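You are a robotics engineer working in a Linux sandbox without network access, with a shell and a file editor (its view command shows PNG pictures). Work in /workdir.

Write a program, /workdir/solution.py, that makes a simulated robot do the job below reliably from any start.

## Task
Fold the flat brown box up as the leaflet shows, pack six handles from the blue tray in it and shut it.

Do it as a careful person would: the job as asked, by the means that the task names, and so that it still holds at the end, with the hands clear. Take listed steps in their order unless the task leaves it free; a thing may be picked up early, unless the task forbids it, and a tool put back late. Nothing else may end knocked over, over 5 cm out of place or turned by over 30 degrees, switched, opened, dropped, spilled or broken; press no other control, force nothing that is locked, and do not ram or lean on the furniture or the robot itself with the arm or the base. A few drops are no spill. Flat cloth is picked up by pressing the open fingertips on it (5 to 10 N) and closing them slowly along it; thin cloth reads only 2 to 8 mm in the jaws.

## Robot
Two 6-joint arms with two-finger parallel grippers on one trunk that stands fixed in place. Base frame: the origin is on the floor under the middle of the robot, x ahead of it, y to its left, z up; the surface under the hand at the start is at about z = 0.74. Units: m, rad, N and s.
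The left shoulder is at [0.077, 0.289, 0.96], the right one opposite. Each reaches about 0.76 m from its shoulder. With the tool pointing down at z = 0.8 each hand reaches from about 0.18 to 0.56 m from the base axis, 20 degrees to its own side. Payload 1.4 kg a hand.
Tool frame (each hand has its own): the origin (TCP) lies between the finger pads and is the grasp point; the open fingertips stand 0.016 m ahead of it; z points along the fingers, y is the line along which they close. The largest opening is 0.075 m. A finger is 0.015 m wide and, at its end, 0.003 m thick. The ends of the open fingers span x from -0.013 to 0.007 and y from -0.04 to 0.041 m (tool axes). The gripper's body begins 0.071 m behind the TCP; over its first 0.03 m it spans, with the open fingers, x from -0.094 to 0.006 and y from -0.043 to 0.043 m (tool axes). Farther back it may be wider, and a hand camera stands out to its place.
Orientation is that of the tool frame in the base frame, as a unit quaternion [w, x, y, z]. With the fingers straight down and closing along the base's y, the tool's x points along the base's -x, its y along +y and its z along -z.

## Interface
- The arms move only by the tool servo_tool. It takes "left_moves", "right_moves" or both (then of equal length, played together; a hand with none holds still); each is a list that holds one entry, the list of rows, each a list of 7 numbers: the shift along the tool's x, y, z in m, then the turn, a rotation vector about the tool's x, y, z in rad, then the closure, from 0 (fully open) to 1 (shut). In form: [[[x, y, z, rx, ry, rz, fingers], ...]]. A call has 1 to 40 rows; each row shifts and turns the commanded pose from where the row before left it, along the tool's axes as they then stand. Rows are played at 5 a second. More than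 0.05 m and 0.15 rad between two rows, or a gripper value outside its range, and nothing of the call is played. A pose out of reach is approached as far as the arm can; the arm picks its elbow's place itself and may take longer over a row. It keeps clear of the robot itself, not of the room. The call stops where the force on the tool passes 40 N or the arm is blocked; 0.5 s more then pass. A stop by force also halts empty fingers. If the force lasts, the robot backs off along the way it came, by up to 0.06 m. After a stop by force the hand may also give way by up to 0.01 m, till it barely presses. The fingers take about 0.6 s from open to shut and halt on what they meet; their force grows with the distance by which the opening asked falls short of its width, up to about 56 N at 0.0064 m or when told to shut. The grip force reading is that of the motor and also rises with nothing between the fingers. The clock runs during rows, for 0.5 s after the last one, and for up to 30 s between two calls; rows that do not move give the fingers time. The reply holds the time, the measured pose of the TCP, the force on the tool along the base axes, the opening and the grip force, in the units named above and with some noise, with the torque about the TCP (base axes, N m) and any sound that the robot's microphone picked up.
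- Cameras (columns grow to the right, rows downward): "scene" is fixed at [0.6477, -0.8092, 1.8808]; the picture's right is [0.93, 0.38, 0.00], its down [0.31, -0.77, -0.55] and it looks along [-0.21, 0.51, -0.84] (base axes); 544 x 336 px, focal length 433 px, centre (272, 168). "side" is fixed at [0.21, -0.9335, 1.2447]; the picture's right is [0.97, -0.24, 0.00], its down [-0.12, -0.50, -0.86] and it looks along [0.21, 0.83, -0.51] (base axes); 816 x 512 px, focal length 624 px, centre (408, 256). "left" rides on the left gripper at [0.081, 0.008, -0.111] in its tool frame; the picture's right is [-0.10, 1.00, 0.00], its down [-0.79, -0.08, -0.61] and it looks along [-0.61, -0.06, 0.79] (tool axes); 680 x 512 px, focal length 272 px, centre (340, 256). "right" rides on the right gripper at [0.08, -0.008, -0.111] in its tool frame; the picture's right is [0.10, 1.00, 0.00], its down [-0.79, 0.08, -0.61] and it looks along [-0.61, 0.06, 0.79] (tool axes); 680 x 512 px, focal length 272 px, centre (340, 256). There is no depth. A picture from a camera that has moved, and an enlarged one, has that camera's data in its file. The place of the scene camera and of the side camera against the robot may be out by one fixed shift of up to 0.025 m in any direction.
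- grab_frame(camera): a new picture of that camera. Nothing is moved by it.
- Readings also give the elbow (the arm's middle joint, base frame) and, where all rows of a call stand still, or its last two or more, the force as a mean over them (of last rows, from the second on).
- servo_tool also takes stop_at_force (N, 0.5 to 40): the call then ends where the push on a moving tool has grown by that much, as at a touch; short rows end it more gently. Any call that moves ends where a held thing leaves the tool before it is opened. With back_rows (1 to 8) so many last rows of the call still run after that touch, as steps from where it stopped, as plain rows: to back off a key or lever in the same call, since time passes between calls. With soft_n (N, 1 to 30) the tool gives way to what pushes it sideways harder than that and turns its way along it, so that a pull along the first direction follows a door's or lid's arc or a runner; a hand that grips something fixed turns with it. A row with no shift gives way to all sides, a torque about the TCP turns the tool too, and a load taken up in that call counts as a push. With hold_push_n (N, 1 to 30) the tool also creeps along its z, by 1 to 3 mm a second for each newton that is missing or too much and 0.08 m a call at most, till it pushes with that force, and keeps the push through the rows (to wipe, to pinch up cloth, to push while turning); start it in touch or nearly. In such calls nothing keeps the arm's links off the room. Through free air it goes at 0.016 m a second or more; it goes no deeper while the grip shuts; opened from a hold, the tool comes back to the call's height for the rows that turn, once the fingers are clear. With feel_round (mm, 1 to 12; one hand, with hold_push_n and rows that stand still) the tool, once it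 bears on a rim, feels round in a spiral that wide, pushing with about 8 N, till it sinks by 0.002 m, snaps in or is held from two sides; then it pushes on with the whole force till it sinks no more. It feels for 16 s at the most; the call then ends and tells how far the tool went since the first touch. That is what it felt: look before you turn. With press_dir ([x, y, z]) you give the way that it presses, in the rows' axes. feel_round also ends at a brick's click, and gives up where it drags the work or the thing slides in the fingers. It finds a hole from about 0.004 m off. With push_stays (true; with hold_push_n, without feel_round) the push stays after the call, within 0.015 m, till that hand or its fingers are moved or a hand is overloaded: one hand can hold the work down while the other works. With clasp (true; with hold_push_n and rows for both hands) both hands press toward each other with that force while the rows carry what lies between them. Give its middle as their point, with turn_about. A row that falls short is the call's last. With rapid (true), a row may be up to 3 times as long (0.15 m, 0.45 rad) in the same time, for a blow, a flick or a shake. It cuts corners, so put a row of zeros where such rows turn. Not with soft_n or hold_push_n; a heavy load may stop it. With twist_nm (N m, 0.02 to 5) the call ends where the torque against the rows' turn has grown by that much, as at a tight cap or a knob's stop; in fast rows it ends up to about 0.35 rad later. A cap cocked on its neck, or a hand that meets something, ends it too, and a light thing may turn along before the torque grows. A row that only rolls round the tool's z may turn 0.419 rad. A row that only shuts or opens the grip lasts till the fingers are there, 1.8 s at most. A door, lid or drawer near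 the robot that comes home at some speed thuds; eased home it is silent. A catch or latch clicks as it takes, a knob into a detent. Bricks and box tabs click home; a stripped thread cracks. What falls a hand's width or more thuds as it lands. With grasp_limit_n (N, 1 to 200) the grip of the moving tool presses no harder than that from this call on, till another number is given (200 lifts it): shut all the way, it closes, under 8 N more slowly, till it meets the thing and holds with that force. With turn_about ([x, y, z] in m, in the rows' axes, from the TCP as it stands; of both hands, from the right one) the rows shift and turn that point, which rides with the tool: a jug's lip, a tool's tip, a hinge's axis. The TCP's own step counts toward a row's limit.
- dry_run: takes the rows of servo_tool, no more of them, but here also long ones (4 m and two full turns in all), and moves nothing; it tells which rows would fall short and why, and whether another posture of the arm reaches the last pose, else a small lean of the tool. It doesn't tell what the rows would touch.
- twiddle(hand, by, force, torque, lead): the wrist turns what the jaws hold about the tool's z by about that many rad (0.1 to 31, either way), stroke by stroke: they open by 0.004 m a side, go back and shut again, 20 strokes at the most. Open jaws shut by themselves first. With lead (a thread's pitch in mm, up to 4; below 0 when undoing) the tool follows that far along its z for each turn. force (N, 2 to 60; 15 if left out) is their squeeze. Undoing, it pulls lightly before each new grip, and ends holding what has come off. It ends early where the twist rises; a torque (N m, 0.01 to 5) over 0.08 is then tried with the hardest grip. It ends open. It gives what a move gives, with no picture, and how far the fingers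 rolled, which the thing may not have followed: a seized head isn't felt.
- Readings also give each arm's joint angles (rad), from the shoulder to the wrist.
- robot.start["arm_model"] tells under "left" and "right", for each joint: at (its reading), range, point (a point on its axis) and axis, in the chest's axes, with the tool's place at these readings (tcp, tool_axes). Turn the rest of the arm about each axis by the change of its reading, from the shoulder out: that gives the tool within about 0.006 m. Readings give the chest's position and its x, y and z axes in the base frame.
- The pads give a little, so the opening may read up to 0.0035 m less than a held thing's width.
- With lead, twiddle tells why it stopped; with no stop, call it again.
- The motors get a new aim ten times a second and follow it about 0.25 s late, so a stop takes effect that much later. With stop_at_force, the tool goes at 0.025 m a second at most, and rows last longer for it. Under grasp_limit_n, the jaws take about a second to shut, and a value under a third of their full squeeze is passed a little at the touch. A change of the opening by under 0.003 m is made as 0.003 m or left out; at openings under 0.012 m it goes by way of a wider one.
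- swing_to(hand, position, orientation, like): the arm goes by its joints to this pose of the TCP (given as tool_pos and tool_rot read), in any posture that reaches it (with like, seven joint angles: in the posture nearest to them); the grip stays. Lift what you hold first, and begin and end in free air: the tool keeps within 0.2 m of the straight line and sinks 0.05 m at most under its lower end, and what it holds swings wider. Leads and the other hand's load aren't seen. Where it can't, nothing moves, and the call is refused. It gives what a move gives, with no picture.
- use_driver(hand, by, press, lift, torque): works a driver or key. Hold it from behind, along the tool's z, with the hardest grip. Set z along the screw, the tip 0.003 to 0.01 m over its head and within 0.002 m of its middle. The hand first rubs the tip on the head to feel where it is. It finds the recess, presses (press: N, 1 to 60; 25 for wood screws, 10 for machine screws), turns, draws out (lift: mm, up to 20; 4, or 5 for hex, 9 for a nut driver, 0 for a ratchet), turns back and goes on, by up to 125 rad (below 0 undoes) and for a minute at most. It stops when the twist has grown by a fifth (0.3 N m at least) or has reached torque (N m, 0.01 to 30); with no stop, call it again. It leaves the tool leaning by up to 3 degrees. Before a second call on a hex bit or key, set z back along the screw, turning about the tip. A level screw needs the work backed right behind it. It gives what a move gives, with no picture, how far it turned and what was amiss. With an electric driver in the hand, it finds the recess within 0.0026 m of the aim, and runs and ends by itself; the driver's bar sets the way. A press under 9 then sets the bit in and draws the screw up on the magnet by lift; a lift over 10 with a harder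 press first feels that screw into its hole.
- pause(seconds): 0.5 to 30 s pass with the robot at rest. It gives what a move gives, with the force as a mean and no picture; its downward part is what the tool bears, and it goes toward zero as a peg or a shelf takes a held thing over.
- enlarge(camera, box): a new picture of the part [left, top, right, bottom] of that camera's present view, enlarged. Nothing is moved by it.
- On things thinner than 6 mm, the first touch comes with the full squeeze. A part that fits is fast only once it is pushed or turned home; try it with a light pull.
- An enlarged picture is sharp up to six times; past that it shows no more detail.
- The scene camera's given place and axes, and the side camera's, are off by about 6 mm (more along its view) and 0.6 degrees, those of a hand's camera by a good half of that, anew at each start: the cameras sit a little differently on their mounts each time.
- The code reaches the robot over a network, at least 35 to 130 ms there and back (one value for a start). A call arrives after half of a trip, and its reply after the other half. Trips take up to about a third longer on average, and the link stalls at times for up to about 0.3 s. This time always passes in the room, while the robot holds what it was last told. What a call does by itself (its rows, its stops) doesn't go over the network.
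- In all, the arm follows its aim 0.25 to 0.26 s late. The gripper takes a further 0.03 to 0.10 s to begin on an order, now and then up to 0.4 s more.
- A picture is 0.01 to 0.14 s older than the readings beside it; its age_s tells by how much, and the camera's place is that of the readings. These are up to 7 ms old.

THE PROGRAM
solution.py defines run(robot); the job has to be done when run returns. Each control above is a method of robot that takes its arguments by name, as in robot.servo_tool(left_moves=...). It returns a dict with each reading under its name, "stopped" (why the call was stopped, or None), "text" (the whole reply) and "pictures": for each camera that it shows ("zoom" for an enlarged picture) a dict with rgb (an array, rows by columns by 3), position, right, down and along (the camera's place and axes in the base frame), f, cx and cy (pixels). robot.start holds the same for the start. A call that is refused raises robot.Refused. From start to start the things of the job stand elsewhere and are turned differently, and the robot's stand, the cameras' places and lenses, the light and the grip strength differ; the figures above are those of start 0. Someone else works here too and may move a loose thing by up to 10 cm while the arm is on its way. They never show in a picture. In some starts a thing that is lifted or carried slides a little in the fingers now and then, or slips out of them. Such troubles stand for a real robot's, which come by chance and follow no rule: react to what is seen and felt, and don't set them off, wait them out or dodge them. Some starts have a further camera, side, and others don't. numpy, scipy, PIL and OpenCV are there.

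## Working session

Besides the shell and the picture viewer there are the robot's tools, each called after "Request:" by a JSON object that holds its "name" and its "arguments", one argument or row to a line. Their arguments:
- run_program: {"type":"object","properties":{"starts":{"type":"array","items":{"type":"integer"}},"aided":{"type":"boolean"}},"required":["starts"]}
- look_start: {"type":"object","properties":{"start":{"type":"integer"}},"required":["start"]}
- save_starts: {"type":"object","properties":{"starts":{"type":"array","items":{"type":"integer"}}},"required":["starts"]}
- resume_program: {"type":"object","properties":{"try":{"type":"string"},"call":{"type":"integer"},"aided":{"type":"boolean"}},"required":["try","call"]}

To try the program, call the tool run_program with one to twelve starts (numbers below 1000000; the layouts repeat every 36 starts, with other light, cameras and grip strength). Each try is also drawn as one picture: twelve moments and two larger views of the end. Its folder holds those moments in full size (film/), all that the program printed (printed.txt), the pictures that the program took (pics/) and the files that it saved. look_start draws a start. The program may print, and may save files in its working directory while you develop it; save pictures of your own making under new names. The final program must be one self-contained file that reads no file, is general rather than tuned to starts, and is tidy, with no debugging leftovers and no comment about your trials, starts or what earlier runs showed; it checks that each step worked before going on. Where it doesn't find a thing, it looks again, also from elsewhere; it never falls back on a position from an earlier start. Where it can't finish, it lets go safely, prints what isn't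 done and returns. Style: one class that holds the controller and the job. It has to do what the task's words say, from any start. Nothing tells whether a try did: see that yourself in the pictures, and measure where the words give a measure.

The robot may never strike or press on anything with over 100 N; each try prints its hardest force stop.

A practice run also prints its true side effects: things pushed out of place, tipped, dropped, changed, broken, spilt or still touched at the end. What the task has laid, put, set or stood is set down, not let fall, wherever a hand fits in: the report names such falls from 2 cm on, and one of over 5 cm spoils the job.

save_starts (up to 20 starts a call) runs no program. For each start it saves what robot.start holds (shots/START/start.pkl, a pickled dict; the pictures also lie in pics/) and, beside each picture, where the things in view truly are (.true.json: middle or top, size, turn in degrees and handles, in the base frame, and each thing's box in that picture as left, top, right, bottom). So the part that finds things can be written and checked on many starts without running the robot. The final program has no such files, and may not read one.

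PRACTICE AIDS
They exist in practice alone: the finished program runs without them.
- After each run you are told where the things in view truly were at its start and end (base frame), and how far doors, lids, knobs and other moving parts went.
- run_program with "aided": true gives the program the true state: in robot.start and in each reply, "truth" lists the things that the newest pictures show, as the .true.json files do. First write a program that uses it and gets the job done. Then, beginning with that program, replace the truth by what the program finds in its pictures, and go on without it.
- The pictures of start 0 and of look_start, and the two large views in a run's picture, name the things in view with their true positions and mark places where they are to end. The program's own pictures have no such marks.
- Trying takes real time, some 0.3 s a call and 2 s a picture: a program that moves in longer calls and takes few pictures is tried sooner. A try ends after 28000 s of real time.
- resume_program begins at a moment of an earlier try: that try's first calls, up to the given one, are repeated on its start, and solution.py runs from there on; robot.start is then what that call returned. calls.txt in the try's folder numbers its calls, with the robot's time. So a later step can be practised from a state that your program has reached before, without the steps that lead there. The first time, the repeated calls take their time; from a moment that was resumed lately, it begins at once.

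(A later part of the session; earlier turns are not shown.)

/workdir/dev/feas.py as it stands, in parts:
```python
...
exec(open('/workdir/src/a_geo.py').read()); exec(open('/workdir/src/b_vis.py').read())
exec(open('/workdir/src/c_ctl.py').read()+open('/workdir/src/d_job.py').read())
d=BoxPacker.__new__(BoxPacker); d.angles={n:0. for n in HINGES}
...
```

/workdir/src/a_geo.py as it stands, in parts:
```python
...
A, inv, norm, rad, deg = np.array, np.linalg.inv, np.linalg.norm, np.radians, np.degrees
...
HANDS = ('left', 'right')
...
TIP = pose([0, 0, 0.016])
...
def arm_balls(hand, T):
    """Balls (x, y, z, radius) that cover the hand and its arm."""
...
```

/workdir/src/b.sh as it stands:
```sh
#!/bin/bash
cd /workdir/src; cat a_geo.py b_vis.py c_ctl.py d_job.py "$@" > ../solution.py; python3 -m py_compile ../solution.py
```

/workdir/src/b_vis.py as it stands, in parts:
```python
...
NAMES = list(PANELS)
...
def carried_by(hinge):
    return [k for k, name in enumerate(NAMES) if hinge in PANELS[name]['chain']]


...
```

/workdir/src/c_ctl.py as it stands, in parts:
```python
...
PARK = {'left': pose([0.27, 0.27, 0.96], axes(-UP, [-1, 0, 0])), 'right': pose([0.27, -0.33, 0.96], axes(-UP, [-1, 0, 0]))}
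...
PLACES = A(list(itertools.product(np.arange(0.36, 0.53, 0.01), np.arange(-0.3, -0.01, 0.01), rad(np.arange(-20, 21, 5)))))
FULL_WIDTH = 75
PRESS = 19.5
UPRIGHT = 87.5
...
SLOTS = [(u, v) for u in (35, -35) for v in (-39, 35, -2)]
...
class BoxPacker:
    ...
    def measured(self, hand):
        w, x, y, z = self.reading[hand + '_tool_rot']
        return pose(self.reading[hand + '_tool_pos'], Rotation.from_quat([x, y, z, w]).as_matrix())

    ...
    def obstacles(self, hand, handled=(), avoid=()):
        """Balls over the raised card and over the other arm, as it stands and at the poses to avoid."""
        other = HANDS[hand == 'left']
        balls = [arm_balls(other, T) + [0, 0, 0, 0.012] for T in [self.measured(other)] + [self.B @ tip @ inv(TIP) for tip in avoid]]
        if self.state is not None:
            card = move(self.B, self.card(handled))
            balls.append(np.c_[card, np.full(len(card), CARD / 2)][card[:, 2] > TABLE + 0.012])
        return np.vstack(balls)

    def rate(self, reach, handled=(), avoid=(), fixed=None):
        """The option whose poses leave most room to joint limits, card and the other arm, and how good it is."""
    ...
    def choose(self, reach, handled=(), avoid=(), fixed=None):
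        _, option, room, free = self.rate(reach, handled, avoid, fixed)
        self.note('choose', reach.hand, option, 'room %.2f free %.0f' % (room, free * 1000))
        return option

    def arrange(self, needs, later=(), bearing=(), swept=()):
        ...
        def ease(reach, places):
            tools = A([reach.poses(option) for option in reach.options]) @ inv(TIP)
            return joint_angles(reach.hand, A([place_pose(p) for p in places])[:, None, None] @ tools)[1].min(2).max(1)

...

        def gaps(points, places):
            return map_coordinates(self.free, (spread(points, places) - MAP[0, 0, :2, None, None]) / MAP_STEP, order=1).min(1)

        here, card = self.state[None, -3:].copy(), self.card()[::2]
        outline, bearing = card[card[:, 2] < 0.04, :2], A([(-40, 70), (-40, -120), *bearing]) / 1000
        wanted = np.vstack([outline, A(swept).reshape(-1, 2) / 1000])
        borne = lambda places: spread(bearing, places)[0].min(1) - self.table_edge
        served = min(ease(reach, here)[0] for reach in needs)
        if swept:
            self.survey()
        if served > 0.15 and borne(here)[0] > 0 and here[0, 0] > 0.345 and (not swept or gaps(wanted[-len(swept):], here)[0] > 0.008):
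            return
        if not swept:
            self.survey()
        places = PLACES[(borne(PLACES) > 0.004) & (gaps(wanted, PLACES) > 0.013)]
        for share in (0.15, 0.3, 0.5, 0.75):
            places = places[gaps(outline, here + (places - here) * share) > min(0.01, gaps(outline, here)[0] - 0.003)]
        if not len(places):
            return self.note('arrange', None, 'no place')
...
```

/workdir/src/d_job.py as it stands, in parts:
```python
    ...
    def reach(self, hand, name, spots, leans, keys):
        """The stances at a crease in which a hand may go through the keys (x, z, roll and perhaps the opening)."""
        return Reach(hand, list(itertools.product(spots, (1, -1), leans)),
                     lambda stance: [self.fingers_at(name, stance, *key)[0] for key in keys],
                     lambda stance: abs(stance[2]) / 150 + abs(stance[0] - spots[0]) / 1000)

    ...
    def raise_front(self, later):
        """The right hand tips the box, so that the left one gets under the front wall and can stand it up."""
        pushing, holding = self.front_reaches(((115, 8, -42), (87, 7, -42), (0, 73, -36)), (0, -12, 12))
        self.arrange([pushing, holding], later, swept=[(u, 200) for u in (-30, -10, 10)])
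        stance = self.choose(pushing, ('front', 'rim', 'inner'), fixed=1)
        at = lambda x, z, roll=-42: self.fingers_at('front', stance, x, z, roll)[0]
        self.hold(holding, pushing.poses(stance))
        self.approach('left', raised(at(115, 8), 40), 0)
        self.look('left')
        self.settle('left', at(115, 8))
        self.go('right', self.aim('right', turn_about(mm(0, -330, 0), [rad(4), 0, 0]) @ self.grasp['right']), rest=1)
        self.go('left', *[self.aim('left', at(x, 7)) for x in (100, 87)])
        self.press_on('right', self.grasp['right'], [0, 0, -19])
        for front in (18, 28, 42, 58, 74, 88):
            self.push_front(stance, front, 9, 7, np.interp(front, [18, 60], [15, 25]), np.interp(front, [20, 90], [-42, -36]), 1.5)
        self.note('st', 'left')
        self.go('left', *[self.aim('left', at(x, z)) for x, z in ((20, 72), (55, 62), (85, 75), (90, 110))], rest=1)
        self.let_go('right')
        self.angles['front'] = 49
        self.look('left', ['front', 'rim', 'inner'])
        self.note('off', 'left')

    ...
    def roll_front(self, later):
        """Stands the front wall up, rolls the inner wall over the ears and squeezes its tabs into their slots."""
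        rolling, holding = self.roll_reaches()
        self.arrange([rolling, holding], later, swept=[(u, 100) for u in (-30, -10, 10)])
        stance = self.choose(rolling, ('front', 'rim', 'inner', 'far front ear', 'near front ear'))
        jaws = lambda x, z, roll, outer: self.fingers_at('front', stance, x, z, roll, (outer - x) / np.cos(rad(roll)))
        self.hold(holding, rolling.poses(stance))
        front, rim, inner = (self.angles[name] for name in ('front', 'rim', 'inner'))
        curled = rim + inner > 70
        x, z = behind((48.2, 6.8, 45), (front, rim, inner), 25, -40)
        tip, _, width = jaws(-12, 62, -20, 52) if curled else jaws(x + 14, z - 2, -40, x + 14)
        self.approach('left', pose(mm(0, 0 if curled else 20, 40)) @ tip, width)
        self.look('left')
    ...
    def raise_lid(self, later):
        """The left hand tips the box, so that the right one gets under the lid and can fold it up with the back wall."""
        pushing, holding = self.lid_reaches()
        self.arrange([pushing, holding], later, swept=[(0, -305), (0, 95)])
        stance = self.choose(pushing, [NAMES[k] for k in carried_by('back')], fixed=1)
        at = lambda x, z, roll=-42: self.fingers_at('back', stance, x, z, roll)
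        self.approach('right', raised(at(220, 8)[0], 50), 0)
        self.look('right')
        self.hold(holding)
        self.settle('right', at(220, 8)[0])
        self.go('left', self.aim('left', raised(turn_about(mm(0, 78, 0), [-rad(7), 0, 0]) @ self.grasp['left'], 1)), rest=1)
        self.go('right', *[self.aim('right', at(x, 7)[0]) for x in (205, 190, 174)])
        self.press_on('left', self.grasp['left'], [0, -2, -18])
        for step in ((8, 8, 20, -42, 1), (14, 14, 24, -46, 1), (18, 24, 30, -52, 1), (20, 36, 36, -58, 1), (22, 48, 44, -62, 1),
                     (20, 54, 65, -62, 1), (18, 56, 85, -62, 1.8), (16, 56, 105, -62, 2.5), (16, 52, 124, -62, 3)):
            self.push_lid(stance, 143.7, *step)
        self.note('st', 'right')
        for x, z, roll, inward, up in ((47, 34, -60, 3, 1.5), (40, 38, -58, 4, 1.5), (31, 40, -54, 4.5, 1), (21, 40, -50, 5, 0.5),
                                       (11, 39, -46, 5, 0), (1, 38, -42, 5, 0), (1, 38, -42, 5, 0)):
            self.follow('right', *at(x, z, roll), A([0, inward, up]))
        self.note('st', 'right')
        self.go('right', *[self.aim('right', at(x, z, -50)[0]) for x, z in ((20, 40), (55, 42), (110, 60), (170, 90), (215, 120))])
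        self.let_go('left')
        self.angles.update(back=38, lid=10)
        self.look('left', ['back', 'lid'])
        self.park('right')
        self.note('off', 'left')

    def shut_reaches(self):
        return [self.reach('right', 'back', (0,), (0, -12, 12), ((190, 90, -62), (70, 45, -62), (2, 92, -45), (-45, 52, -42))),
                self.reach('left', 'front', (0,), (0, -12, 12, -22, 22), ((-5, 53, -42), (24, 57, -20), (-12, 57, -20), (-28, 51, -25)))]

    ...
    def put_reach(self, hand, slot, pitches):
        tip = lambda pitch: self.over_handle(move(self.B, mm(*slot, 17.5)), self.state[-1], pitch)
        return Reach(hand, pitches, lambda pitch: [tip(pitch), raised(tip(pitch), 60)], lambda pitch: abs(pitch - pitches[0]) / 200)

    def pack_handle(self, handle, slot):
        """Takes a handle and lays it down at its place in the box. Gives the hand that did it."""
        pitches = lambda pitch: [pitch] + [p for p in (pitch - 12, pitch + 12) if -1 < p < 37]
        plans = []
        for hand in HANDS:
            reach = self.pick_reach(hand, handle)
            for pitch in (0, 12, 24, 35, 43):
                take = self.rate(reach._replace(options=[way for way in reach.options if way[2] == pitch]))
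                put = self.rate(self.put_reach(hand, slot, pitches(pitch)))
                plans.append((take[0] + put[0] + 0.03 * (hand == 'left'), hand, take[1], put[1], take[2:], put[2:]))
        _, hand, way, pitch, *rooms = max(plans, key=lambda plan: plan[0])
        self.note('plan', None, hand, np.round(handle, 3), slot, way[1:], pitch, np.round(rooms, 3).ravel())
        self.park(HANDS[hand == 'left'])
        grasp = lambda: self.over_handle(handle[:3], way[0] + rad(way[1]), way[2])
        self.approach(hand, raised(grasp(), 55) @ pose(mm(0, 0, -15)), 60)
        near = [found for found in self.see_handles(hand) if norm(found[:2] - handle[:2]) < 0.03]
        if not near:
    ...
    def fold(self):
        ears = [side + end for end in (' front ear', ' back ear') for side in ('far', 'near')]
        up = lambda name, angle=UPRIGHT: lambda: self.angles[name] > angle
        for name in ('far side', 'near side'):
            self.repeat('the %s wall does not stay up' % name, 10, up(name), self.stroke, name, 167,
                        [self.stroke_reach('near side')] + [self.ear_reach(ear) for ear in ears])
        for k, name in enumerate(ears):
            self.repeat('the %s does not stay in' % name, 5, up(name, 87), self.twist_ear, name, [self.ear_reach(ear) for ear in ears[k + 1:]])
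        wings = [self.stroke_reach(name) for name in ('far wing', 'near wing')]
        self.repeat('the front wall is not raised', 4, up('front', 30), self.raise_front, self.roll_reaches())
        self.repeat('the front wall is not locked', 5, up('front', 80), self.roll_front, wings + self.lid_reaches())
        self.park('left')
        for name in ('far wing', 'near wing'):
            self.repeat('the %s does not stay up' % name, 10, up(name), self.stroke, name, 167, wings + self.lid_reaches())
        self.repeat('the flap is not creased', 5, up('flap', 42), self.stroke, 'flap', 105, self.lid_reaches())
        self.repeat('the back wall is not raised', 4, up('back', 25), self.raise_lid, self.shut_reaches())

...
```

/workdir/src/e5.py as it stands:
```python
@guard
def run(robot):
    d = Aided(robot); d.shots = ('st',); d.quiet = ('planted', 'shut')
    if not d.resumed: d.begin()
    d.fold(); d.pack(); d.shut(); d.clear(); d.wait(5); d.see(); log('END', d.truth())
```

```bash
cd /workdir; python3 - <<'E'
p='src/c_ctl.py'; s=open(p).read()
s=s.replace('''        """Balls over the raised card and over the other arm, as it stands and at the poses to avoid."""
        other = HANDS[hand == 'left']
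        balls = [arm_balls(other, T) + [0, 0, 0, 0.012] for T in [self.measured(other)] + [self.B @ tip @ inv(TIP) for tip in avoid]]
''','''        """Balls over the raised card and over the other arm: as it stands and at the poses to avoid, or parked for None."""
        other = HANDS[hand == 'left']
        tools = [PARK[other]] if avoid is None else [self.measured(other)] + [self.B @ tip @ inv(TIP) for tip in avoid]
        balls = [arm_balls(other, T) + [0, 0, 0, 0.012] for T in tools]
''')
s=s.replace('''        served = min(ease(reach, here)[0] for reach in needs)
''','''        served = min(ease(reach, here)[0] - LEAST_ROOM[reach.hand] for reach in needs)
''')
s=s.replace("if served > 0.15 and borne","if served > 0 and borne")
s=s.replace("FULL_WIDTH = 75\n","LEAST_ROOM = {'left': 0.22, 'right': 0.15}\nFULL_WIDTH = 75\n")
open(p,'w').write(s)
p='src/d_job.py'; s=open(p).read()
s=s.replace("self.choose(pushing, ('front', 'rim', 'inner'), fixed=1)","self.choose(pushing, ('front', 'rim', 'inner'), None, 1)")
s=s.replace("self.choose(rolling, ('front', 'rim', 'inner', 'far front ear', 'near front ear'))","self.choose(rolling, ('front', 'rim', 'inner', 'far front ear', 'near front ear'), None)")
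s=s.replace("stance = self.choose(pushing, [NAMES[k] for k in carried_by('back')], fixed=1)","stance = self.choose(pushing, [NAMES[k] for k in carried_by('back')], None, 1)")
s=s.replace("""take = self.rate(reach._replace(options=[way for way in reach.options if way[2] == pitch]))
                put = self.rate(self.put_reach(hand, slot, pitches(pitch)))""","""take = self.rate(reach._replace(options=[way for way in reach.options if way[2] == pitch]), avoid=None)
                put = self.rate(self.put_reach(hand, slot, pitches(pitch)), avoid=None)""")
s=s.replace("self.raise_lid, self.shut_reaches())","self.raise_lid, self.shut_reaches() + [self.put_reach('left', slot, (0, 12, 24, 35)) for slot in SLOTS[::3]])")
open(p,'w').write(s)
E
bash src/b.sh x_dev.py e5.py; (python3 dev/mock.py "range(10)" > /tmp/m1.txt 2>&1 & python3 dev/mock.py "range(10,20)" > /tmp/m2.txt 2>&1; wait); cat /tmp/m1.txt /tmp/m2.txt
```

```text
0 [ 385. -231.    0.]
   roll_front  arrange [ 385. -231.    0.] -0.18 -> [ 370. -200.   -5.] 0.29
   raise_lid  arrange [ 370. -200.   -5.] -0.22 -> [ 360. -140.  -20.] 0.32
   raise_lid  right (0, -1, -12) room 0.33 free -11
   left [ 0.476  0.099  0.757 -0.349] (-35, -39) (0, 24) 24 [ 0.987  0.15   0.326 -0.002]
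   shut_lid  right (0, -1, 0) room 0.23 free -4
   calls 318 rows 1964 8 s
1 [ 520. -174.   -9.]
   stroke far side arrange [ 520. -174.   -9.] -0.26 -> [ 430. -210.    5.] 0.35
   stroke far side arrange [ 399. -218.    5.] 0.41 -> [ 430. -210.    5.] 0.35
   stroke near side arrange [ 451. -205.    5.] -0.01 -> [ 470. -210.  -15.] 0.28
   twist_ear far front ear arrange [ 470. -210.  -15.] -0.25 -> [ 440. -220.   10.] 0.27
   twist_ear near front ear arrange [ 440. -220.   10.] 0.66 -> [ 460. -220.  -10.] 0.50
   twist_ear near front ear left ((0, 160), (-18, 30), 180) room 0.42 free -28
   twist_ear near front ear tight left -21
   twist_ear near back ear arrange [ 460. -220.  -10.] 0.43 -> [ 480. -220.   -5.] 0.61
   raise_front  arrange [ 480. -220.   -5.] -0.02 -> [ 440. -160.   -5.] 0.73
   stroke near wing arrange [ 440. -160.   -5.] 0.07 -> [ 530. -110.  -20.] 0.28
   raise_lid  arrange [ 530. -110.  -20.] -0.74 -> [460. -50. -10.] 0.29
   calls 370 rows 2290 15 s
2 [ 499. -175.  -13.]
   twist_ear far front ear arrange [ 499. -175.  -13.] -0.54 -> [ 430. -200.   10.] 0.28
   twist_ear near front ear arrange [ 430. -200.   10.] 0.65 -> [ 450. -210.   -5.] 0.56
   twist_ear near front ear left ((0, 160), (0, 33), 180) room 0.23 free -13
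   twist_ear near front ear tight left -6
   twist_ear near back ear arrange [ 450. -210.   -5.] 0.46 -> [ 460. -210.   -5.] 0.59
   roll_front  arrange [ 460. -210.   -5.] -0.40 -> [ 430. -160.   -5.] 0.28
   stroke near wing arrange [ 430. -160.   -5.] 0.10 -> [ 420. -140.    5.] 0.24
   raise_lid  arrange [ 420. -140.    5.] -0.05 -> [ 430. -100.   -5.] 0.27
   pack arrange [ 430. -100.   -5.] -0.15 -> [ 420. -100.   -5.] 0.11
   calls 361 rows 2149 13 s
3 [ 418. -295.    0.]
   twist_ear near front ear left ((0, 160), (0, 33), 180) room 0.30 free -13
   twist_ear near front ear tight left -7
   roll_front  arrange [ 418. -295.    0.] -0.50 -> [ 370. -200.   -5.] 0.29
   raise_lid  arrange [ 370. -200.   -5.] -0.22 -> [ 360. -160.   -5.] 0.30
   pack arrange [ 360. -160.   -5.] -0.29 -> [ 370. -160.  -20.] 0.06
   calls 325 rows 1967 8 s
4 [368. -62. -18.]
   twist_ear far front ear arrange [368. -62. -18.] -0.52 -> [ 360. -190.   10.] 0.28
   roll_front  right ('far side', -25, 1, 8) room 0.58 free -0
   raise_lid  arrange [ 360. -190.   10.] -0.21 -> [ 360. -140.  -20.] 0.32
   raise_lid  right (0, -1, -12) room 0.33 free -11
   left [0.475 0.216 0.757 0.157] (-35, -39) (0, 24) 24 [ 1.135  0.153  0.326 -0.002]
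   shut_lid  right (0, -1, 0) room 0.23 free -4
   calls 314 rows 1911 8 s
5 [ 430. -170.    0.]
   twist_ear far front ear arrange [ 430. -170.    0.] -0.06 -> [ 400. -210.   10.] 0.27
   roll_front  arrange [ 400. -210.   10.] -0.02 -> [ 390. -190.   -5.] 0.27
   raise_lid  arrange [ 390. -190.   -5.] -0.25 -> [ 380. -130.  -20.] 0.27
   raise_lid  right (0, -1, -12) room 0.36 free -0
   calls 325 rows 1912 11 s
6 [ 475. -174.   19.]
   stroke far side arrange [ 475. -174.   19.] -0.27 -> [ 420. -190.   10.] 0.37
   stroke near side arrange [ 389. -198.   10.] 0.18 -> [ 420. -230.   20.] 0.27
   twist_ear near front ear arrange [ 420. -230.   20.] 0.62 -> [ 440. -230.   10.] 0.82
   roll_front  arrange [ 440. -230.   10.] -0.26 -> [ 390. -190.   -5.] 0.27
   stroke near wing arrange [ 390. -190.   -5.] 0.25 -> [ 400. -140.    5.] 0.31
   OUT raise_lid  off -0.15
   pack arrange [ 400. -140.    5.] -0.41 -> [390. -90.  -5.] 0.31
   calls 348 rows 2025 14 s
7 [ 405. -168.   13.]
   raise_front  arrange [ 405. -168.   13.] 0.63 -> [ 390. -180.   15.] 0.81
   roll_front  right ('far side', -25, 1, 8) room 0.55 free -17
   raise_lid  arrange [ 390. -180.   15.] -0.41 -> [ 370. -120.  -10.] 0.46
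   calls 319 rows 1946 8 s
8 [ 441. -203.  -14.]
   twist_ear far front ear arrange [ 441. -203.  -14.] -0.18 -> [ 430. -200.   10.] 0.28
   raise_front  arrange [ 430. -200.   10.] 0.67 -> [ 370. -210.   15.] 0.66
   roll_front  arrange [ 370. -210.   15.] -0.01 -> [ 370. -200.   -5.] 0.29
   stroke near wing arrange [ 370. -200.   -5.] 0.24 -> [ 380. -160.    0.] 0.40
   pack arrange [ 380. -160.   -0.] -0.42 -> [ 370. -110.  -10.] 0.30
   calls 343 rows 2013 11 s
9 [ 412. -144.  -23.]
   twist_ear far front ear arrange [ 412. -144.  -23.] -0.39 -> [ 390. -180.   15.] 0.27
   roll_front  right ('far side', -25, 1, 8) room 0.55 free -17
   raise_lid  arrange [ 390. -180.   15.] -0.41 -> [ 370. -120.  -10.] 0.46
   calls 315 rows 1930 9 s
10 [ 405. -232.   -9.]
   twist_ear far front ear arrange [ 405. -232.   -9.] -0.08 -> [ 400. -250.    5.] 0.29
   roll_front  arrange [ 400. -250.    5.] -0.19 -> [ 370. -200.   -5.] 0.29
   raise_lid  arrange [ 370. -200.   -5.] -0.22 -> [ 360. -150.  -15.] 0.30
   pack arrange [ 360. -150.  -15.] -0.11 -> [ 360. -130.  -20.] 0.31
   left [ 0.522  0.062  0.757 -0.035] (-35, -39) (0, 24) 12 [0.492 0.109 0.079 0.02 ]
   shut_lid  right (0, -1, -12) room 0.08 free 19
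   calls 336 rows 1996 10 s
11 [ 354. -103.    3.]
   twist_ear far front ear arrange [ 354. -103.    3.] -0.16 -> [ 360. -250.    0.] 0.28
   roll_front  arrange [ 360. -250.   -0.] -0.12 -> [ 360. -200.   -5.] 0.33
   raise_lid  arrange [ 360. -200.   -5.] -0.17 -> [ 360. -140.  -20.] 0.32
   raise_lid  right (0, -1, -12) room 0.33 free -11
   left [ 0.43   0.227  0.757 -0.471] (-35, -39) (0, 24) 24 [ 0.91   0.12   0.326 -0.002]
   shut_lid  right (0, -1, 0) room 0.23 free -4
   calls 323 rows 1969 8 s
12 [395. -96.   4.]
   twist_ear far front ear arrange [395. -96.   4.] -0.17 -> [ 360. -190.   10.] 0.28
   roll_front  right ('far side', -25, 1, 8) room 0.58 free -0
   raise_lid  arrange [ 360. -190.   10.] -0.21 -> [ 360. -140.  -20.] 0.32
   raise_lid  right (0, -1, -12) room 0.33 free -11
   left [ 0.494  0.224  0.757 -0.105] (-35, -39) (0, 24) 24 [ 1.138  0.156  0.326 -0.002]
   shut_lid  right (0, -1, 0) room 0.23 free -4
   calls 314 rows 1898 8 s
13 [ 506. -150.  -13.]
   stroke far side arrange [ 506. -150.  -13.] -0.03 -> [ 430. -210.    5.] 0.35
   stroke far side arrange [ 402. -222.    5.] 0.40 -> [ 420. -220.    5.] 0.43
   stroke near side arrange [ 439. -218.    5.] 0.04 -> [ 450. -250.  -10.] 0.27
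   twist_ear far front ear arrange [ 450. -250.  -10.] -0.04 -> [ 440. -250.    5.] 0.31
   twist_ear near front ear arrange [ 440. -250.    5.] 0.67 -> [ 460. -250.    0.] 0.76
   twist_ear near front ear left ((0, 160), (0, 33), 180) room 0.22 free -13
   twist_ear near front ear tight left -5
   roll_front  arrange [ 460. -250.   -0.] -0.31 -> [ 410. -170.    0.] 0.30
   stroke near wing arrange [ 410. -170.   -0.] 0.17 -> [480. -60. -10.] 0.28
   raise_lid  arrange [480. -60. -10.] -0.10 -> [450. -60. -10.] 0.31
   calls 361 rows 2112 15 s
14 [ 506. -101.   -3.]
   stroke far side arrange [ 506. -101.   -3.] -0.27 -> [ 430. -210.    5.] 0.35
   stroke far side arrange [ 394. -227.    4.] 0.45 -> [ 420. -230.    5.] 0.43
   stroke near side arrange [ 442. -231.    5.] 0.02 -> [ 450. -250.  -10.] 0.27
   twist_ear far front ear arrange [ 450. -250.  -10.] -0.04 -> [ 440. -250.    5.] 0.31
   twist_ear near front ear arrange [ 440. -250.    5.] 0.67 -> [ 460. -250.    0.] 0.76
   twist_ear near front ear left ((0, 160), (0, 33), 180) room 0.22 free -13
   twist_ear near front ear tight left -4
   roll_front  arrange [ 460. -250.   -0.] -0.31 -> [ 410. -170.    0.] 0.30
   stroke near wing arrange [ 410. -170.   -0.] 0.17 -> [480. -30. -10.] 0.31
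   calls 352 rows 2093 16 s
15 [ 403. -123.    8.]
   twist_ear far front ear arrange [ 403. -123.    8.] -0.06 -> [ 360. -160.   20.] 0.28
   twist_ear far front ear left ((-55, 160), (0, 33), 90) room 0.73 free -3
   twist_ear near front ear arrange [ 360. -160.   20.] 0.56 -> [ 370. -160.   10.] 0.63
   roll_front  right ('far side', -25, 1, 8) room 0.51 free -0
   raise_lid  arrange [ 370. -160.   10.] -0.10 -> [ 370. -120.  -10.] 0.46
   calls 323 rows 1880 9 s
16 [ 447. -228.  -13.]
   twist_ear far front ear arrange [ 447. -228.  -13.] -0.12 -> [ 440. -240.    5.] 0.29
   roll_front  arrange [ 440. -240.    5.] -0.24 -> [ 390. -190.   -5.] 0.27
   stroke near wing arrange [ 390. -190.   -5.] 0.25 -> [ 390. -150.    0.] 0.36
   pack arrange [ 390. -150.   -0.] -0.38 -> [ 390. -110.  -15.] 0.28
   calls 336 rows 2014 12 s
17 [ 473. -205.    3.]
   stroke far side arrange [ 473. -205.    3.] -0.12 -> [ 430. -210.    5.] 0.35
   stroke near side arrange [ 398. -215.    5.] 0.18 -> [ 420. -240.    0.] 0.28
   twist_ear near front ear arrange [ 420. -240.   -0.] 0.58 -> [ 420. -240.   -5.] 0.63
   twist_ear near front ear left ((0, 160), (0, 33), 180) room 0.33 free -13
   twist_ear near front ear tight left -6
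   twist_ear near back ear arrange [ 420. -240.   -5.] 0.54 -> [ 430. -240.    0.] 0.80
   roll_front  arrange [ 430. -240.   -0.] -0.26 -> [ 390. -190.   -5.] 0.27
   stroke near wing arrange [ 390. -190.   -5.] 0.25 -> [ 400. -140.    5.] 0.31
   OUT raise_lid  off -0.15
   pack arrange [ 400. -140.    5.] -0.41 -> [390. -90.  -5.] 0.31
   calls 357 rows 2068 12 s
18 [ 377. -239.    3.]
   roll_front  arrange [ 377. -239.    3.] -0.10 -> [ 370. -200.   -5.] 0.29
   raise_lid  arrange [ 370. -200.   -5.] -0.22 -> [ 360. -140.  -20.] 0.32
   raise_lid  right (0, -1, -12) room 0.33 free -11
   shut_lid  right (0, -1, 0) room 0.23 free -4
   calls 318 rows 1962 8 s
19 [ 409. -238.   22.]
   roll_front  arrange [ 409. -238.   22.] -0.46 -> [ 390. -190.   -5.] 0.27
   raise_lid  arrange [ 390. -190.   -5.] -0.25 -> [ 360. -140.  -20.] 0.32
   raise_lid  right (0, -1, -12) room 0.33 free -11
   left [ 0.492  0.142  0.757 -0.14 ] (-35, -39) (0, 24) 24 [ 0.994  0.152  0.326 -0.002]
   shut_lid  right (0, -1, 0) room 0.23 free -4
   calls 316 rows 1891 10 s
```

Request:
{"name": "run_program", "arguments": {
  "starts": [5,0,1,4],
  "aided": true
}}

```text
start 5: the program ran to its end; ended at 216 s after 123 calls; force stops 2, the hardest at 40 N; side effects: none; picture: runs/058_start5/film.png
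truly, at the start (base frame, m): flat brown box middle [0.43, -0.17, 0.741], turned 180.0 degrees; handle middle [0.514, 0.126, 0.757], turned -80.0 degrees; flat brown box inside top [0.43, -0.172, 0.743], turned 180.0 degrees; handle middle [0.333, 0.162, 0.757], turned -74.0 degrees; handle middle [0.499, 0.197, 0.757], turned -70.0 degrees; handle middle [0.416, 0.179, 0.757], turned -81.0 degrees; handle middle [0.431, 0.109, 0.757], turned -73.0 degrees; handle middle [0.348, 0.091, 0.757], turned -84.0 degrees; flat brown box right front ear middle [0.32, -0.067, 0.741], turned to -0.0 degrees (shut 90.0, open 0.0); flat brown box right side middle [0.319, -0.17, 0.741], turned to 0.0 degrees (shut 90.0, open 0.0); flat brown box front wall middle [0.43, -0.069, 0.741], turned to -0.0 degrees (shut 90.0, open 0.0); flat brown box wall top middle [0.43, -0.042, 0.741], turned to -0.0 degrees (shut 90.0, open 0.0); flat brown box inner wall middle [0.43, -0.015, 0.741], turned to 0.0 degrees (shut 90.0, open 0.0); flat brown box right back ear middle [0.319, -0.27, 0.741], turned to 0.0 degrees (shut 90.0, open 0.0); flat brown box back wall middle [0.43, -0.271, 0.741], turned to -0.0 degrees (shut 90.0, open 0.0); flat brown box left front ear middle [0.541, -0.068, 0.741], turned to -0.0 degrees (shut 90.0, open 0.0)
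truly, at the end (base frame, m): flat brown box middle [0.384, -0.176, 0.742], turned -178.0 degrees; handle middle [0.514, 0.126, 0.757], turned -80.0 degrees; flat brown box inside top [0.384, -0.178, 0.743], turned -178.0 degrees; handle middle [0.333, 0.162, 0.757], turned -74.0 degrees; handle middle [0.499, 0.197, 0.757], turned -70.0 degrees; handle middle [0.416, 0.179, 0.757], turned -81.0 degrees; handle middle [0.431, 0.109, 0.757], turned -73.0 degrees; handle middle [0.348, 0.091, 0.757], turned -84.0 degrees; flat brown box left side middle [0.472, -0.172, 0.766], turned to 85.4 degrees (shut 90.0, open 0.0); flat brown box left back ear middle [0.478, -0.272, 0.765], turned to -4.3 degrees (shut 90.0, open 0.0); flat brown box left front ear middle [0.47, -0.07, 0.765], turned to -4.0 degrees (shut 90.0, open 0.0); flat brown box back wall middle [0.388, -0.277, 0.742], turned to -0.0 degrees (shut 90.0, open 0.0); flat brown box front wall middle [0.38, -0.075, 0.742], turned to 0.2 degrees (shut 90.0, open 0.0); flat brown box wall top middle [0.379, -0.048, 0.742], turned to -0.0 degrees (shut 90.0, open 0.0); flat brown box right side middle [0.273, -0.18, 0.742], turned to 0.4 degrees (shut 90.0, open 0.0); flat brown box inner wall middle [0.377, -0.021, 0.742], turned to -0.0 degrees (shut 90.0, open 0.0)
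truly, parts that move: flat brown box right front ear turns from 90 (shut) to 0 (open) degrees: -0 at the start, -0 to -0 on the way, -0 at the end; flat brown box right side turns from 90 (shut) to 0 (open) degrees: 0 at the start, 0 to 0.5 on the way, 0.4 at the end; flat brown box front wall turns from 90 (shut) to 0 (open) degrees: -0 at the start, -0 to 0.5 on the way, 0.2 at the end; flat brown box wall top turns from 90 (shut) to 0 (open) degrees: -0 at the start, -0 to -0 on the way, -0 at the end; flat brown box inner wall turns from 90 (shut) to 0 (open) degrees: 0 at the start, 0 to 0 on the way, -0 at the end; flat brown box right back ear turns from 90 (shut) to 0 (open) degrees: 0 at the start, 0 to 0 on the way, 0 at the end; flat brown box back wall turns from 90 (shut) to 0 (open) degrees: -0 at the start, -0 to 0.1 on the way, -0 at the end; flat brown box left front ear turns from 90 (shut) to 0 (open) degrees: -0 at the start, -4 to 0.3 on the way, -4 at the end
[ WARN:0@49.987] global loadsave.cpp:1063 imwrite_ Unsupported depth image for selected encoder is fallbacked to CV_8U.

start 0: the program ran to its end; ended at 274 s after 166 calls; force stops 3, the hardest at 40 N; side effects: none; picture: runs/058_start0/film.png
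truly, at the start (base frame, m): flat brown box middle [0.385, -0.231, 0.741], turned -180.0 degrees; handle middle [0.368, 0.07, 0.757], turned 73.0 degrees; flat brown box inside top [0.385, -0.233, 0.743], turned -180.0 degrees; handle middle [0.399, 0.135, 0.757], turned 63.0 degrees; handle middle [0.445, 0.034, 0.757], turned 62.0 degrees; handle middle [0.476, 0.099, 0.757], turned 70.0 degrees; handle middle [0.553, 0.063, 0.757], turned 59.0 degrees; handle middle [0.522, -0.002, 0.757], turned 69.0 degrees; flat brown box right front ear middle [0.274, -0.13, 0.741], turned to -0.0 degrees (shut 90.0, open 0.0); flat brown box front wall middle [0.384, -0.131, 0.741], turned to -0.0 degrees (shut 90.0, open 0.0); flat brown box wall top middle [0.384, -0.103, 0.741], turned to -0.0 degrees (shut 90.0, open 0.0); flat brown box inner wall middle [0.384, -0.076, 0.741], turned to 0.0 degrees (shut 90.0, open 0.0); flat brown box right side middle [0.274, -0.232, 0.741], turned to 0.0 degrees (shut 90.0, open 0.0); blue tray middle [0.46, 0.066, 0.746], turned 65.0 degrees; flat brown box left front ear middle [0.495, -0.128, 0.741], turned to -0.0 degrees (shut 90.0, open 0.0); flat brown box right back ear middle [0.275, -0.332, 0.741], turned to 0.0 degrees (shut 90.0, open 0.0)
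truly, at the end (base frame, m): flat brown box middle [0.341, -0.243, 0.741], turned -177.0 degrees; handle middle [0.368, 0.07, 0.757], turned 73.0 degrees; flat brown box inside top [0.341, -0.244, 0.743], turned -177.0 degrees; handle middle [0.399, 0.135, 0.757], turned 63.0 degrees; handle middle [0.445, 0.034, 0.757], turned 62.0 degrees; handle middle [0.476, 0.099, 0.757], turned 70.0 degrees; handle middle [0.553, 0.063, 0.757], turned 59.0 degrees; handle middle [0.522, -0.002, 0.757], turned 69.0 degrees; flat brown box left side middle [0.436, -0.237, 0.764], turned to 67.9 degrees (shut 90.0, open 0.0); flat brown box left back ear middle [0.443, -0.337, 0.764], turned to -0.4 degrees (shut 90.0, open 0.0); flat brown box left front ear middle [0.43, -0.134, 0.764], turned to -0.4 degrees (shut 90.0, open 0.0); flat brown box back wall middle [0.347, -0.343, 0.742], turned to 0.1 degrees (shut 90.0, open 0.0); flat brown box front wall middle [0.335, -0.142, 0.742], turned to 0.1 degrees (shut 90.0, open 0.0); flat brown box wall top middle [0.333, -0.115, 0.742], turned to -0.0 degrees (shut 90.0, open 0.0); flat brown box right side middle [0.231, -0.249, 0.742], turned to 0.3 degrees (shut 90.0, open 0.0); flat brown box inner wall middle [0.332, -0.088, 0.742], turned to -0.0 degrees (shut 90.0, open 0.0)
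truly, parts that move: flat brown box right front ear turns from 90 (shut) to 0 (open) degrees: -0 at the start, -0 to 0.3 on the way, 0.3 at the end; flat brown box front wall turns from 90 (shut) to 0 (open) degrees: -0 at the start, -0 to 0.4 on the way, 0.1 at the end; flat brown box wall top turns from 90 (shut) to 0 (open) degrees: -0 at the start, -0 to -0 on the way, -0 at the end; flat brown box inner wall turns from 90 (shut) to 0 (open) degrees: 0 at the start, 0 to 0 on the way, -0 at the end; flat brown box right side turns from 90 (shut) to 0 (open) degrees: 0 at the start, 0 to 0.3 on the way, 0.3 at the end; flat brown box left front ear turns from 90 (shut) to 0 (open) degrees: -0 at the start, -0.4 to 0.1 on the way, -0.4 at the end; flat brown box right back ear turns from 90 (shut) to 0 (open) degrees: 0 at the start, 0 to 0.4 on the way, 0.4 at the end; flat brown box left side turns from 90 (shut) to 0 (open) degrees: 0 at the start, 0 to 90.1 on the way, 67.9 at the end
[ WARN:0@49.407] global loadsave.cpp:1063 imwrite_ Unsupported depth image for selected encoder is fallbacked to CV_8U.

start 1: the program ran to its end; ended at 232 s after 133 calls; force stops 0; side effects: none; picture: runs/058_start1/film.png
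truly, at the start (base frame, m): flat brown box middle [0.52, -0.174, 0.741], turned 171.0 degrees; handle middle [0.445, 0.177, 0.757], turned 93.0 degrees; flat brown box inside top [0.52, -0.176, 0.743], turned 171.0 degrees; handle middle [0.537, 0.113, 0.757], turned 92.0 degrees; handle middle [0.53, 0.185, 0.757], turned 100.0 degrees; handle middle [0.452, 0.105, 0.757], turned 103.0 degrees; handle middle [0.614, 0.193, 0.757], turned 89.0 degrees; handle middle [0.621, 0.121, 0.757], turned 99.0 degrees; flat brown box right front ear middle [0.426, -0.056, 0.741], turned to -0.0 degrees (shut 90.0, open 0.0); flat brown box right side middle [0.411, -0.158, 0.741], turned to 0.0 degrees (shut 90.0, open 0.0); flat brown box right back ear middle [0.396, -0.257, 0.741], turned to 0.0 degrees (shut 90.0, open 0.0); flat brown box front wall middle [0.535, -0.075, 0.741], turned to -0.0 degrees (shut 90.0, open 0.0); flat brown box wall top middle [0.539, -0.047, 0.742], turned to -0.0 degrees (shut 90.0, open 0.0); flat brown box inner wall middle [0.543, -0.021, 0.742], turned to -0.0 degrees (shut 90.0, open 0.0); flat brown box back wall middle [0.505, -0.274, 0.741], turned to 0.0 degrees (shut 90.0, open 0.0); flat brown box right lid wing middle [0.391, -0.356, 0.741], turned to 0.0 degrees (shut 90.0, open 0.0)
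truly, at the end (base frame, m): flat brown box middle [0.46, -0.192, 0.741], turned 175.0 degrees; handle middle [0.445, 0.177, 0.757], turned 93.0 degrees; flat brown box inside top [0.46, -0.194, 0.743], turned 175.0 degrees; handle middle [0.537, 0.113, 0.757], turned 92.0 degrees; handle middle [0.53, 0.185, 0.757], turned 100.0 degrees; handle middle [0.452, 0.105, 0.757], turned 103.0 degrees; handle middle [0.614, 0.193, 0.757], turned 89.0 degrees; handle middle [0.621, 0.121, 0.757], turned 99.0 degrees; flat brown box left side middle [0.548, -0.2, 0.766], turned to 85.3 degrees (shut 90.0, open 0.0); flat brown box left back ear middle [0.54, -0.3, 0.765], turned to -2.3 degrees (shut 90.0, open 0.0); flat brown box back wall middle [0.451, -0.292, 0.742], turned to 0.1 degrees (shut 90.0, open 0.0); flat brown box left front ear middle [0.558, -0.098, 0.765], turned to -1.9 degrees (shut 90.0, open 0.0); flat brown box left lid wing middle [0.542, -0.4, 0.742], turned to 0.0 degrees (shut 90.0, open 0.0); flat brown box front wall middle [0.469, -0.092, 0.742], turned to 0.4 degrees (shut 90.0, open 0.0); flat brown box lid middle [0.442, -0.388, 0.742], turned to -0.1 degrees (shut 90.0, open 0.0); flat brown box wall top middle [0.472, -0.064, 0.742], turned to -0.1 degrees (shut 90.0, open 0.0)
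truly, parts that move: flat brown box right front ear turns from 90 (shut) to 0 (open) degrees: -0 at the start, -0 to -0 on the way, -0 at the end; flat brown box right side turns from 90 (shut) to 0 (open) degrees: 0 at the start, 0 to 0.2 on the way, 0.2 at the end; flat brown box right back ear turns from 90 (shut) to 0 (open) degrees: 0 at the start, 0 to 0.1 on the way, 0.1 at the end; flat brown box front wall turns from 90 (shut) to 0 (open) degrees: -0 at the start, -0 to 0.4 on the way, 0.4 at the end; flat brown box wall top turns from 90 (shut) to 0 (open) degrees: -0 at the start, -0.1 to -0 on the way, -0.1 at the end; flat brown box inner wall turns from 90 (shut) to 0 (open) degrees: -0 at the start, -0 to -0 on the way, -0 at the end; flat brown box back wall turns from 90 (shut) to 0 (open) degrees: 0 at the start, 0 to 0.2 on the way, 0.1 at the end; flat brown box right lid wing turns from 90 (shut) to 0 (open) degrees: 0 at the start, 0 to 0 on the way, 0 at the end
[ WARN:0@53.549] global loadsave.cpp:1063 imwrite_ Unsupported depth image for selected encoder is fallbacked to CV_8U.

start 4: the program ran to its end; ended at 253 s after 145 calls; force stops 0; side effects: none; picture: runs/058_start4/film.png
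truly, at the start (base frame, m): flat brown box middle [0.368, -0.062, 0.741], turned 162.0 degrees; handle middle [0.391, 0.211, 0.757], turned -92.0 degrees; flat brown box inside top [0.367, -0.064, 0.743], turned 162.0 degrees; handle middle [0.56, 0.222, 0.757], turned -88.0 degrees; handle middle [0.475, 0.216, 0.757], turned -81.0 degrees; handle middle [0.471, 0.288, 0.757], turned -89.0 degrees; handle middle [0.386, 0.283, 0.757], turned -82.0 degrees; handle middle [0.556, 0.293, 0.757], turned -78.0 degrees; flat brown box right side middle [0.263, -0.028, 0.741], turned to 0.0 degrees (shut 90.0, open 0.0); flat brown box right back ear middle [0.232, -0.123, 0.741], turned to 0.0 degrees (shut 90.0, open 0.0); flat brown box right front ear middle [0.294, 0.069, 0.741], turned to -0.0 degrees (shut 90.0, open 0.0); blue tray middle [0.473, 0.252, 0.746], turned -86.0 degrees; flat brown box back wall middle [0.337, -0.158, 0.741], turned to -0.0 degrees (shut 90.0, open 0.0); flat brown box front wall middle [0.399, 0.034, 0.741], turned to -0.0 degrees (shut 90.0, open 0.0); flat brown box wall top middle [0.407, 0.06, 0.741], turned to -0.0 degrees (shut 90.0, open 0.0); flat brown box inner wall middle [0.416, 0.086, 0.741], turned to 0.0 degrees (shut 90.0, open 0.0)
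truly, at the end (base frame, m): flat brown box middle [0.355, -0.105, 0.741], turned 178.0 degrees; handle middle [0.391, 0.211, 0.757], turned -92.0 degrees; flat brown box inside top [0.355, -0.107, 0.743], turned 178.0 degrees; handle middle [0.56, 0.222, 0.757], turned -88.0 degrees; handle middle [0.475, 0.216, 0.757], turned -81.0 degrees; handle middle [0.471, 0.288, 0.757], turned -89.0 degrees; handle middle [0.386, 0.283, 0.757], turned -82.0 degrees; handle middle [0.556, 0.293, 0.757], turned -78.0 degrees; flat brown box left side middle [0.443, -0.109, 0.766], turned to 86.1 degrees (shut 90.0, open 0.0); flat brown box left back ear middle [0.442, -0.209, 0.765], turned to -4.9 degrees (shut 90.0, open 0.0); flat brown box left front ear middle [0.45, -0.007, 0.765], turned to -4.6 degrees (shut 90.0, open 0.0); flat brown box back wall middle [0.351, -0.206, 0.742], turned to 0.1 degrees (shut 90.0, open 0.0); flat brown box front wall middle [0.359, -0.004, 0.742], turned to 0.7 degrees (shut 90.0, open 0.0); flat brown box wall top middle [0.361, 0.023, 0.742], turned to -0.1 degrees (shut 90.0, open 0.0); flat brown box inner wall middle [0.362, 0.05, 0.742], turned to -0.1 degrees (shut 90.0, open 0.0); flat brown box right side middle [0.245, -0.101, 0.742], turned to 0.9 degrees (shut 90.0, open 0.0)
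truly, parts that move: flat brown box right side turns from 90 (shut) to 0 (open) degrees: 0 at the start, 0 to 1.3 on the way, 0.9 at the end; flat brown box right back ear turns from 90 (shut) to 0 (open) degrees: 0 at the start, 0 to 0.2 on the way, 0.2 at the end; flat brown box right front ear turns from 90 (shut) to 0 (open) degrees: -0 at the start, -0 to 0.3 on the way, 0.3 at the end; flat brown box back wall turns from 90 (shut) to 0 (open) degrees: -0 at the start, -0 to 0.1 on the way, 0.1 at the end; flat brown box front wall turns from 90 (shut) to 0 (open) degrees: -0 at the start, -0 to 0.7 on the way, 0.7 at the end; flat brown box wall top turns from 90 (shut) to 0 (open) degrees: -0 at the start, -0.1 to -0 on the way, -0.1 at the end; flat brown box inner wall turns from 90 (shut) to 0 (open) degrees: 0 at the start, -0.1 to 0 on the way, -0.1 at the end; flat brown box right lid wing turns from 90 (shut) to 0 (open) degrees: 0 at the start, 0 to 0 on the way, -0 at the end
[ WARN:0@52.462] global loadsave.cpp:1063 imwrite_ Unsupported depth image for selected encoder is fallbacked to CV_8U.
```

```bash
cd /workdir; cat runs/058_start5/log.txt | cut -c1-200; echo; cat runs/058_start1/log.txt | cut -c1-200
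```

```text
   survey  0.225
-- ck 22 real 50
   choose right (0, 1, 0) room 0.27 free 122
off     r #32 far side top 120 [69 2 52|139 2 69] F 1 0 0 gap 72.0 g 0 box 430 -170 0 t0 fs=12
-- ck 32 real 74
   choose right (0, 1, 0) room 0.27 free 123
off     r #42 far side top 120 [70 -4 55|142 -5 75] F 0 -1 0 gap 75.2 g 0 box 427 -171 0 t0 fs=24
-- ck 42 real 97
   choose right (0, 1, 0) room 0.27 free 124
off     r #51 far side top 120 [69 -3 56|142 -4 75] F 0 -0 0 gap 75.2 g 0 box 423 -172 0 t0 fs=34
-- ck 51 real 117
   choose right (0, 1, 0) room 0.27 free 126
   NOTE 58 stopped in row 8 (right hand): the force on the tool passed its limit at 40 N (the readings are from after the stop); the commanded pose is now the measured one
   jump [-24.   1.   1.]
off     r #60 far side top 124 [63 -1 45|126 -3 85] F -1 0 -1 gap 74.8 g 0 box 398 -172 1 t0 fs=50
-- ck 60 real 135
   choose right (0, 1, 0) room 0.28 free 135
off     r #71 far side top 130 [52 -1 54|124 -2 72] F -0 0 -0 gap 75.2 g 0 box 399 -173 1 t0 fs=61
-- ck 71 real 162
   choose right (0, 1, 0) room 0.28 free 134
off     r #81 far side top 144 [45 -1 55|118 -2 73] F -0 -0 0 gap 75.2 g 0 box 399 -173 1 t0 fs=68
-- ck 81 real 182
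   choose right (0, 1, 0) room 0.28 free 134
off     r #92 far side top 154 [45 -1 55|118 -2 74] F 0 -0 -1 gap 75.2 g 0 box 400 -173 1 t0 fs=80
-- ck 92 real 203
   choose right (0, 1, 0) room 0.28 free 134
off     r #102 far side top 167 [41 -0 55|114 -1 75] F 1 -0 0 gap 75.2 g 0 box 400 -174 1 t0 fs=84 ffe=-2 fbe=-2
-- ck 102 real 229
   choose right (0, 1, 0) room 0.28 free 134
off     r #112 far side top 167 [42 -2 55|112 -3 74] F -2 -1 0 gap 72.0 g 0 box 400 -175 1 t0 ffe=-4 fbe=-4
-- ck 112 real 255
   choose right (0, 1, 0) room 0.28 free 134
   NOTE 121 stopped in row 10 (right hand): the force on the tool passed its limit at 40 N (the readings are from after the stop); the commanded pose is now the measured one
   jump [-15.   1.   1.]
off     r #123 far side top 167 [28 -1 42|91 -2 77] F -1 -0 -1 gap 71.6 g 0 box 384 -176 2 t0 
-- ck 123 real 276
UNFINISHED the far side wall does not stay up

   survey  0.27
-- ck 22 real 53
   survey  0.27
   arrange  [ 519. -174.   -9.] -0.25 -> [ 430. -200.    5.] 0.35
   choose right (-1, 0) room 0.24 free 116
   jump [ 32.  11. -11.]
   lost 
-- ck 44 real 102
   choose right (-40, 1, 0) room 0.17 free 112
off     r #53 far side top 120 [61 -41 51|131 -41 68] F 1 -0 0 gap 72.0 g 0 box 468 -190 -6 t0 fs=3
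-- ck 53 real 121
   choose right (-40, 1, 0) room 0.17 free 113
off     r #62 far side top 120 [65 -41 53|135 -41 70] F -0 -0 -1 gap 71.6 g 0 box 468 -191 -6 t0 fs=13
-- ck 62 real 141
   choose right (-40, 1, 0) room 0.17 free 113
off     r #72 far side top 120 [66 -41 53|139 -42 71] F -3 -1 0 gap 75.2 g 0 box 468 -191 -6 t0 fs=29
-- ck 72 real 161
   choose right (-40, 1, 0) room 0.17 free 113
off     r #83 far side top 120 [57 -42 53|130 -43 71] F -0 -1 -0 gap 75.2 g 0 box 468 -191 -6 t0 fs=58
-- ck 83 real 184
   choose right (-40, 1, 0) room 0.17 free 113
off     r #93 far side top 140 [47 -42 54|119 -43 72] F 5 2 -1 gap 74.8 g 0 box 469 -191 -6 t0 fs=66
-- ck 93 real 199
   choose right (-40, 1, 0) room 0.16 free 112
off     r #104 far side top 151 [42 -42 51|114 -43 69] F -0 0 -0 gap 74.4 g 0 box 469 -191 -6 t0 fs=78
-- ck 104 real 223
   choose right (-40, 1, 0) room 0.16 free 112
off     r #113 far side top 167 [40 -42 53|112 -44 72] F -1 0 -0 gap 74.8 g 0 box 464 -192 -5 t0 fs=83
-- ck 113 real 246
   choose right (-40, 1, 0) room 0.19 free 114
off     r #123 far side top 167 [41 -42 55|111 -43 74] F 2 -0 -1 gap 73.2 g 0 box 461 -192 -5 t0 
-- ck 123 real 274
   choose right (-40, 1, 0) room 0.21 free 115
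off     r #133 far side top 167 [40 -42 55|110 -42 74] F -1 0 -1 gap 71.6 g 0 box 460 -192 -5 t0 fs=85 ffe=-2 fbe=-2
-- ck 133 real 302
UNFINISHED the far side wall does not stay up
```

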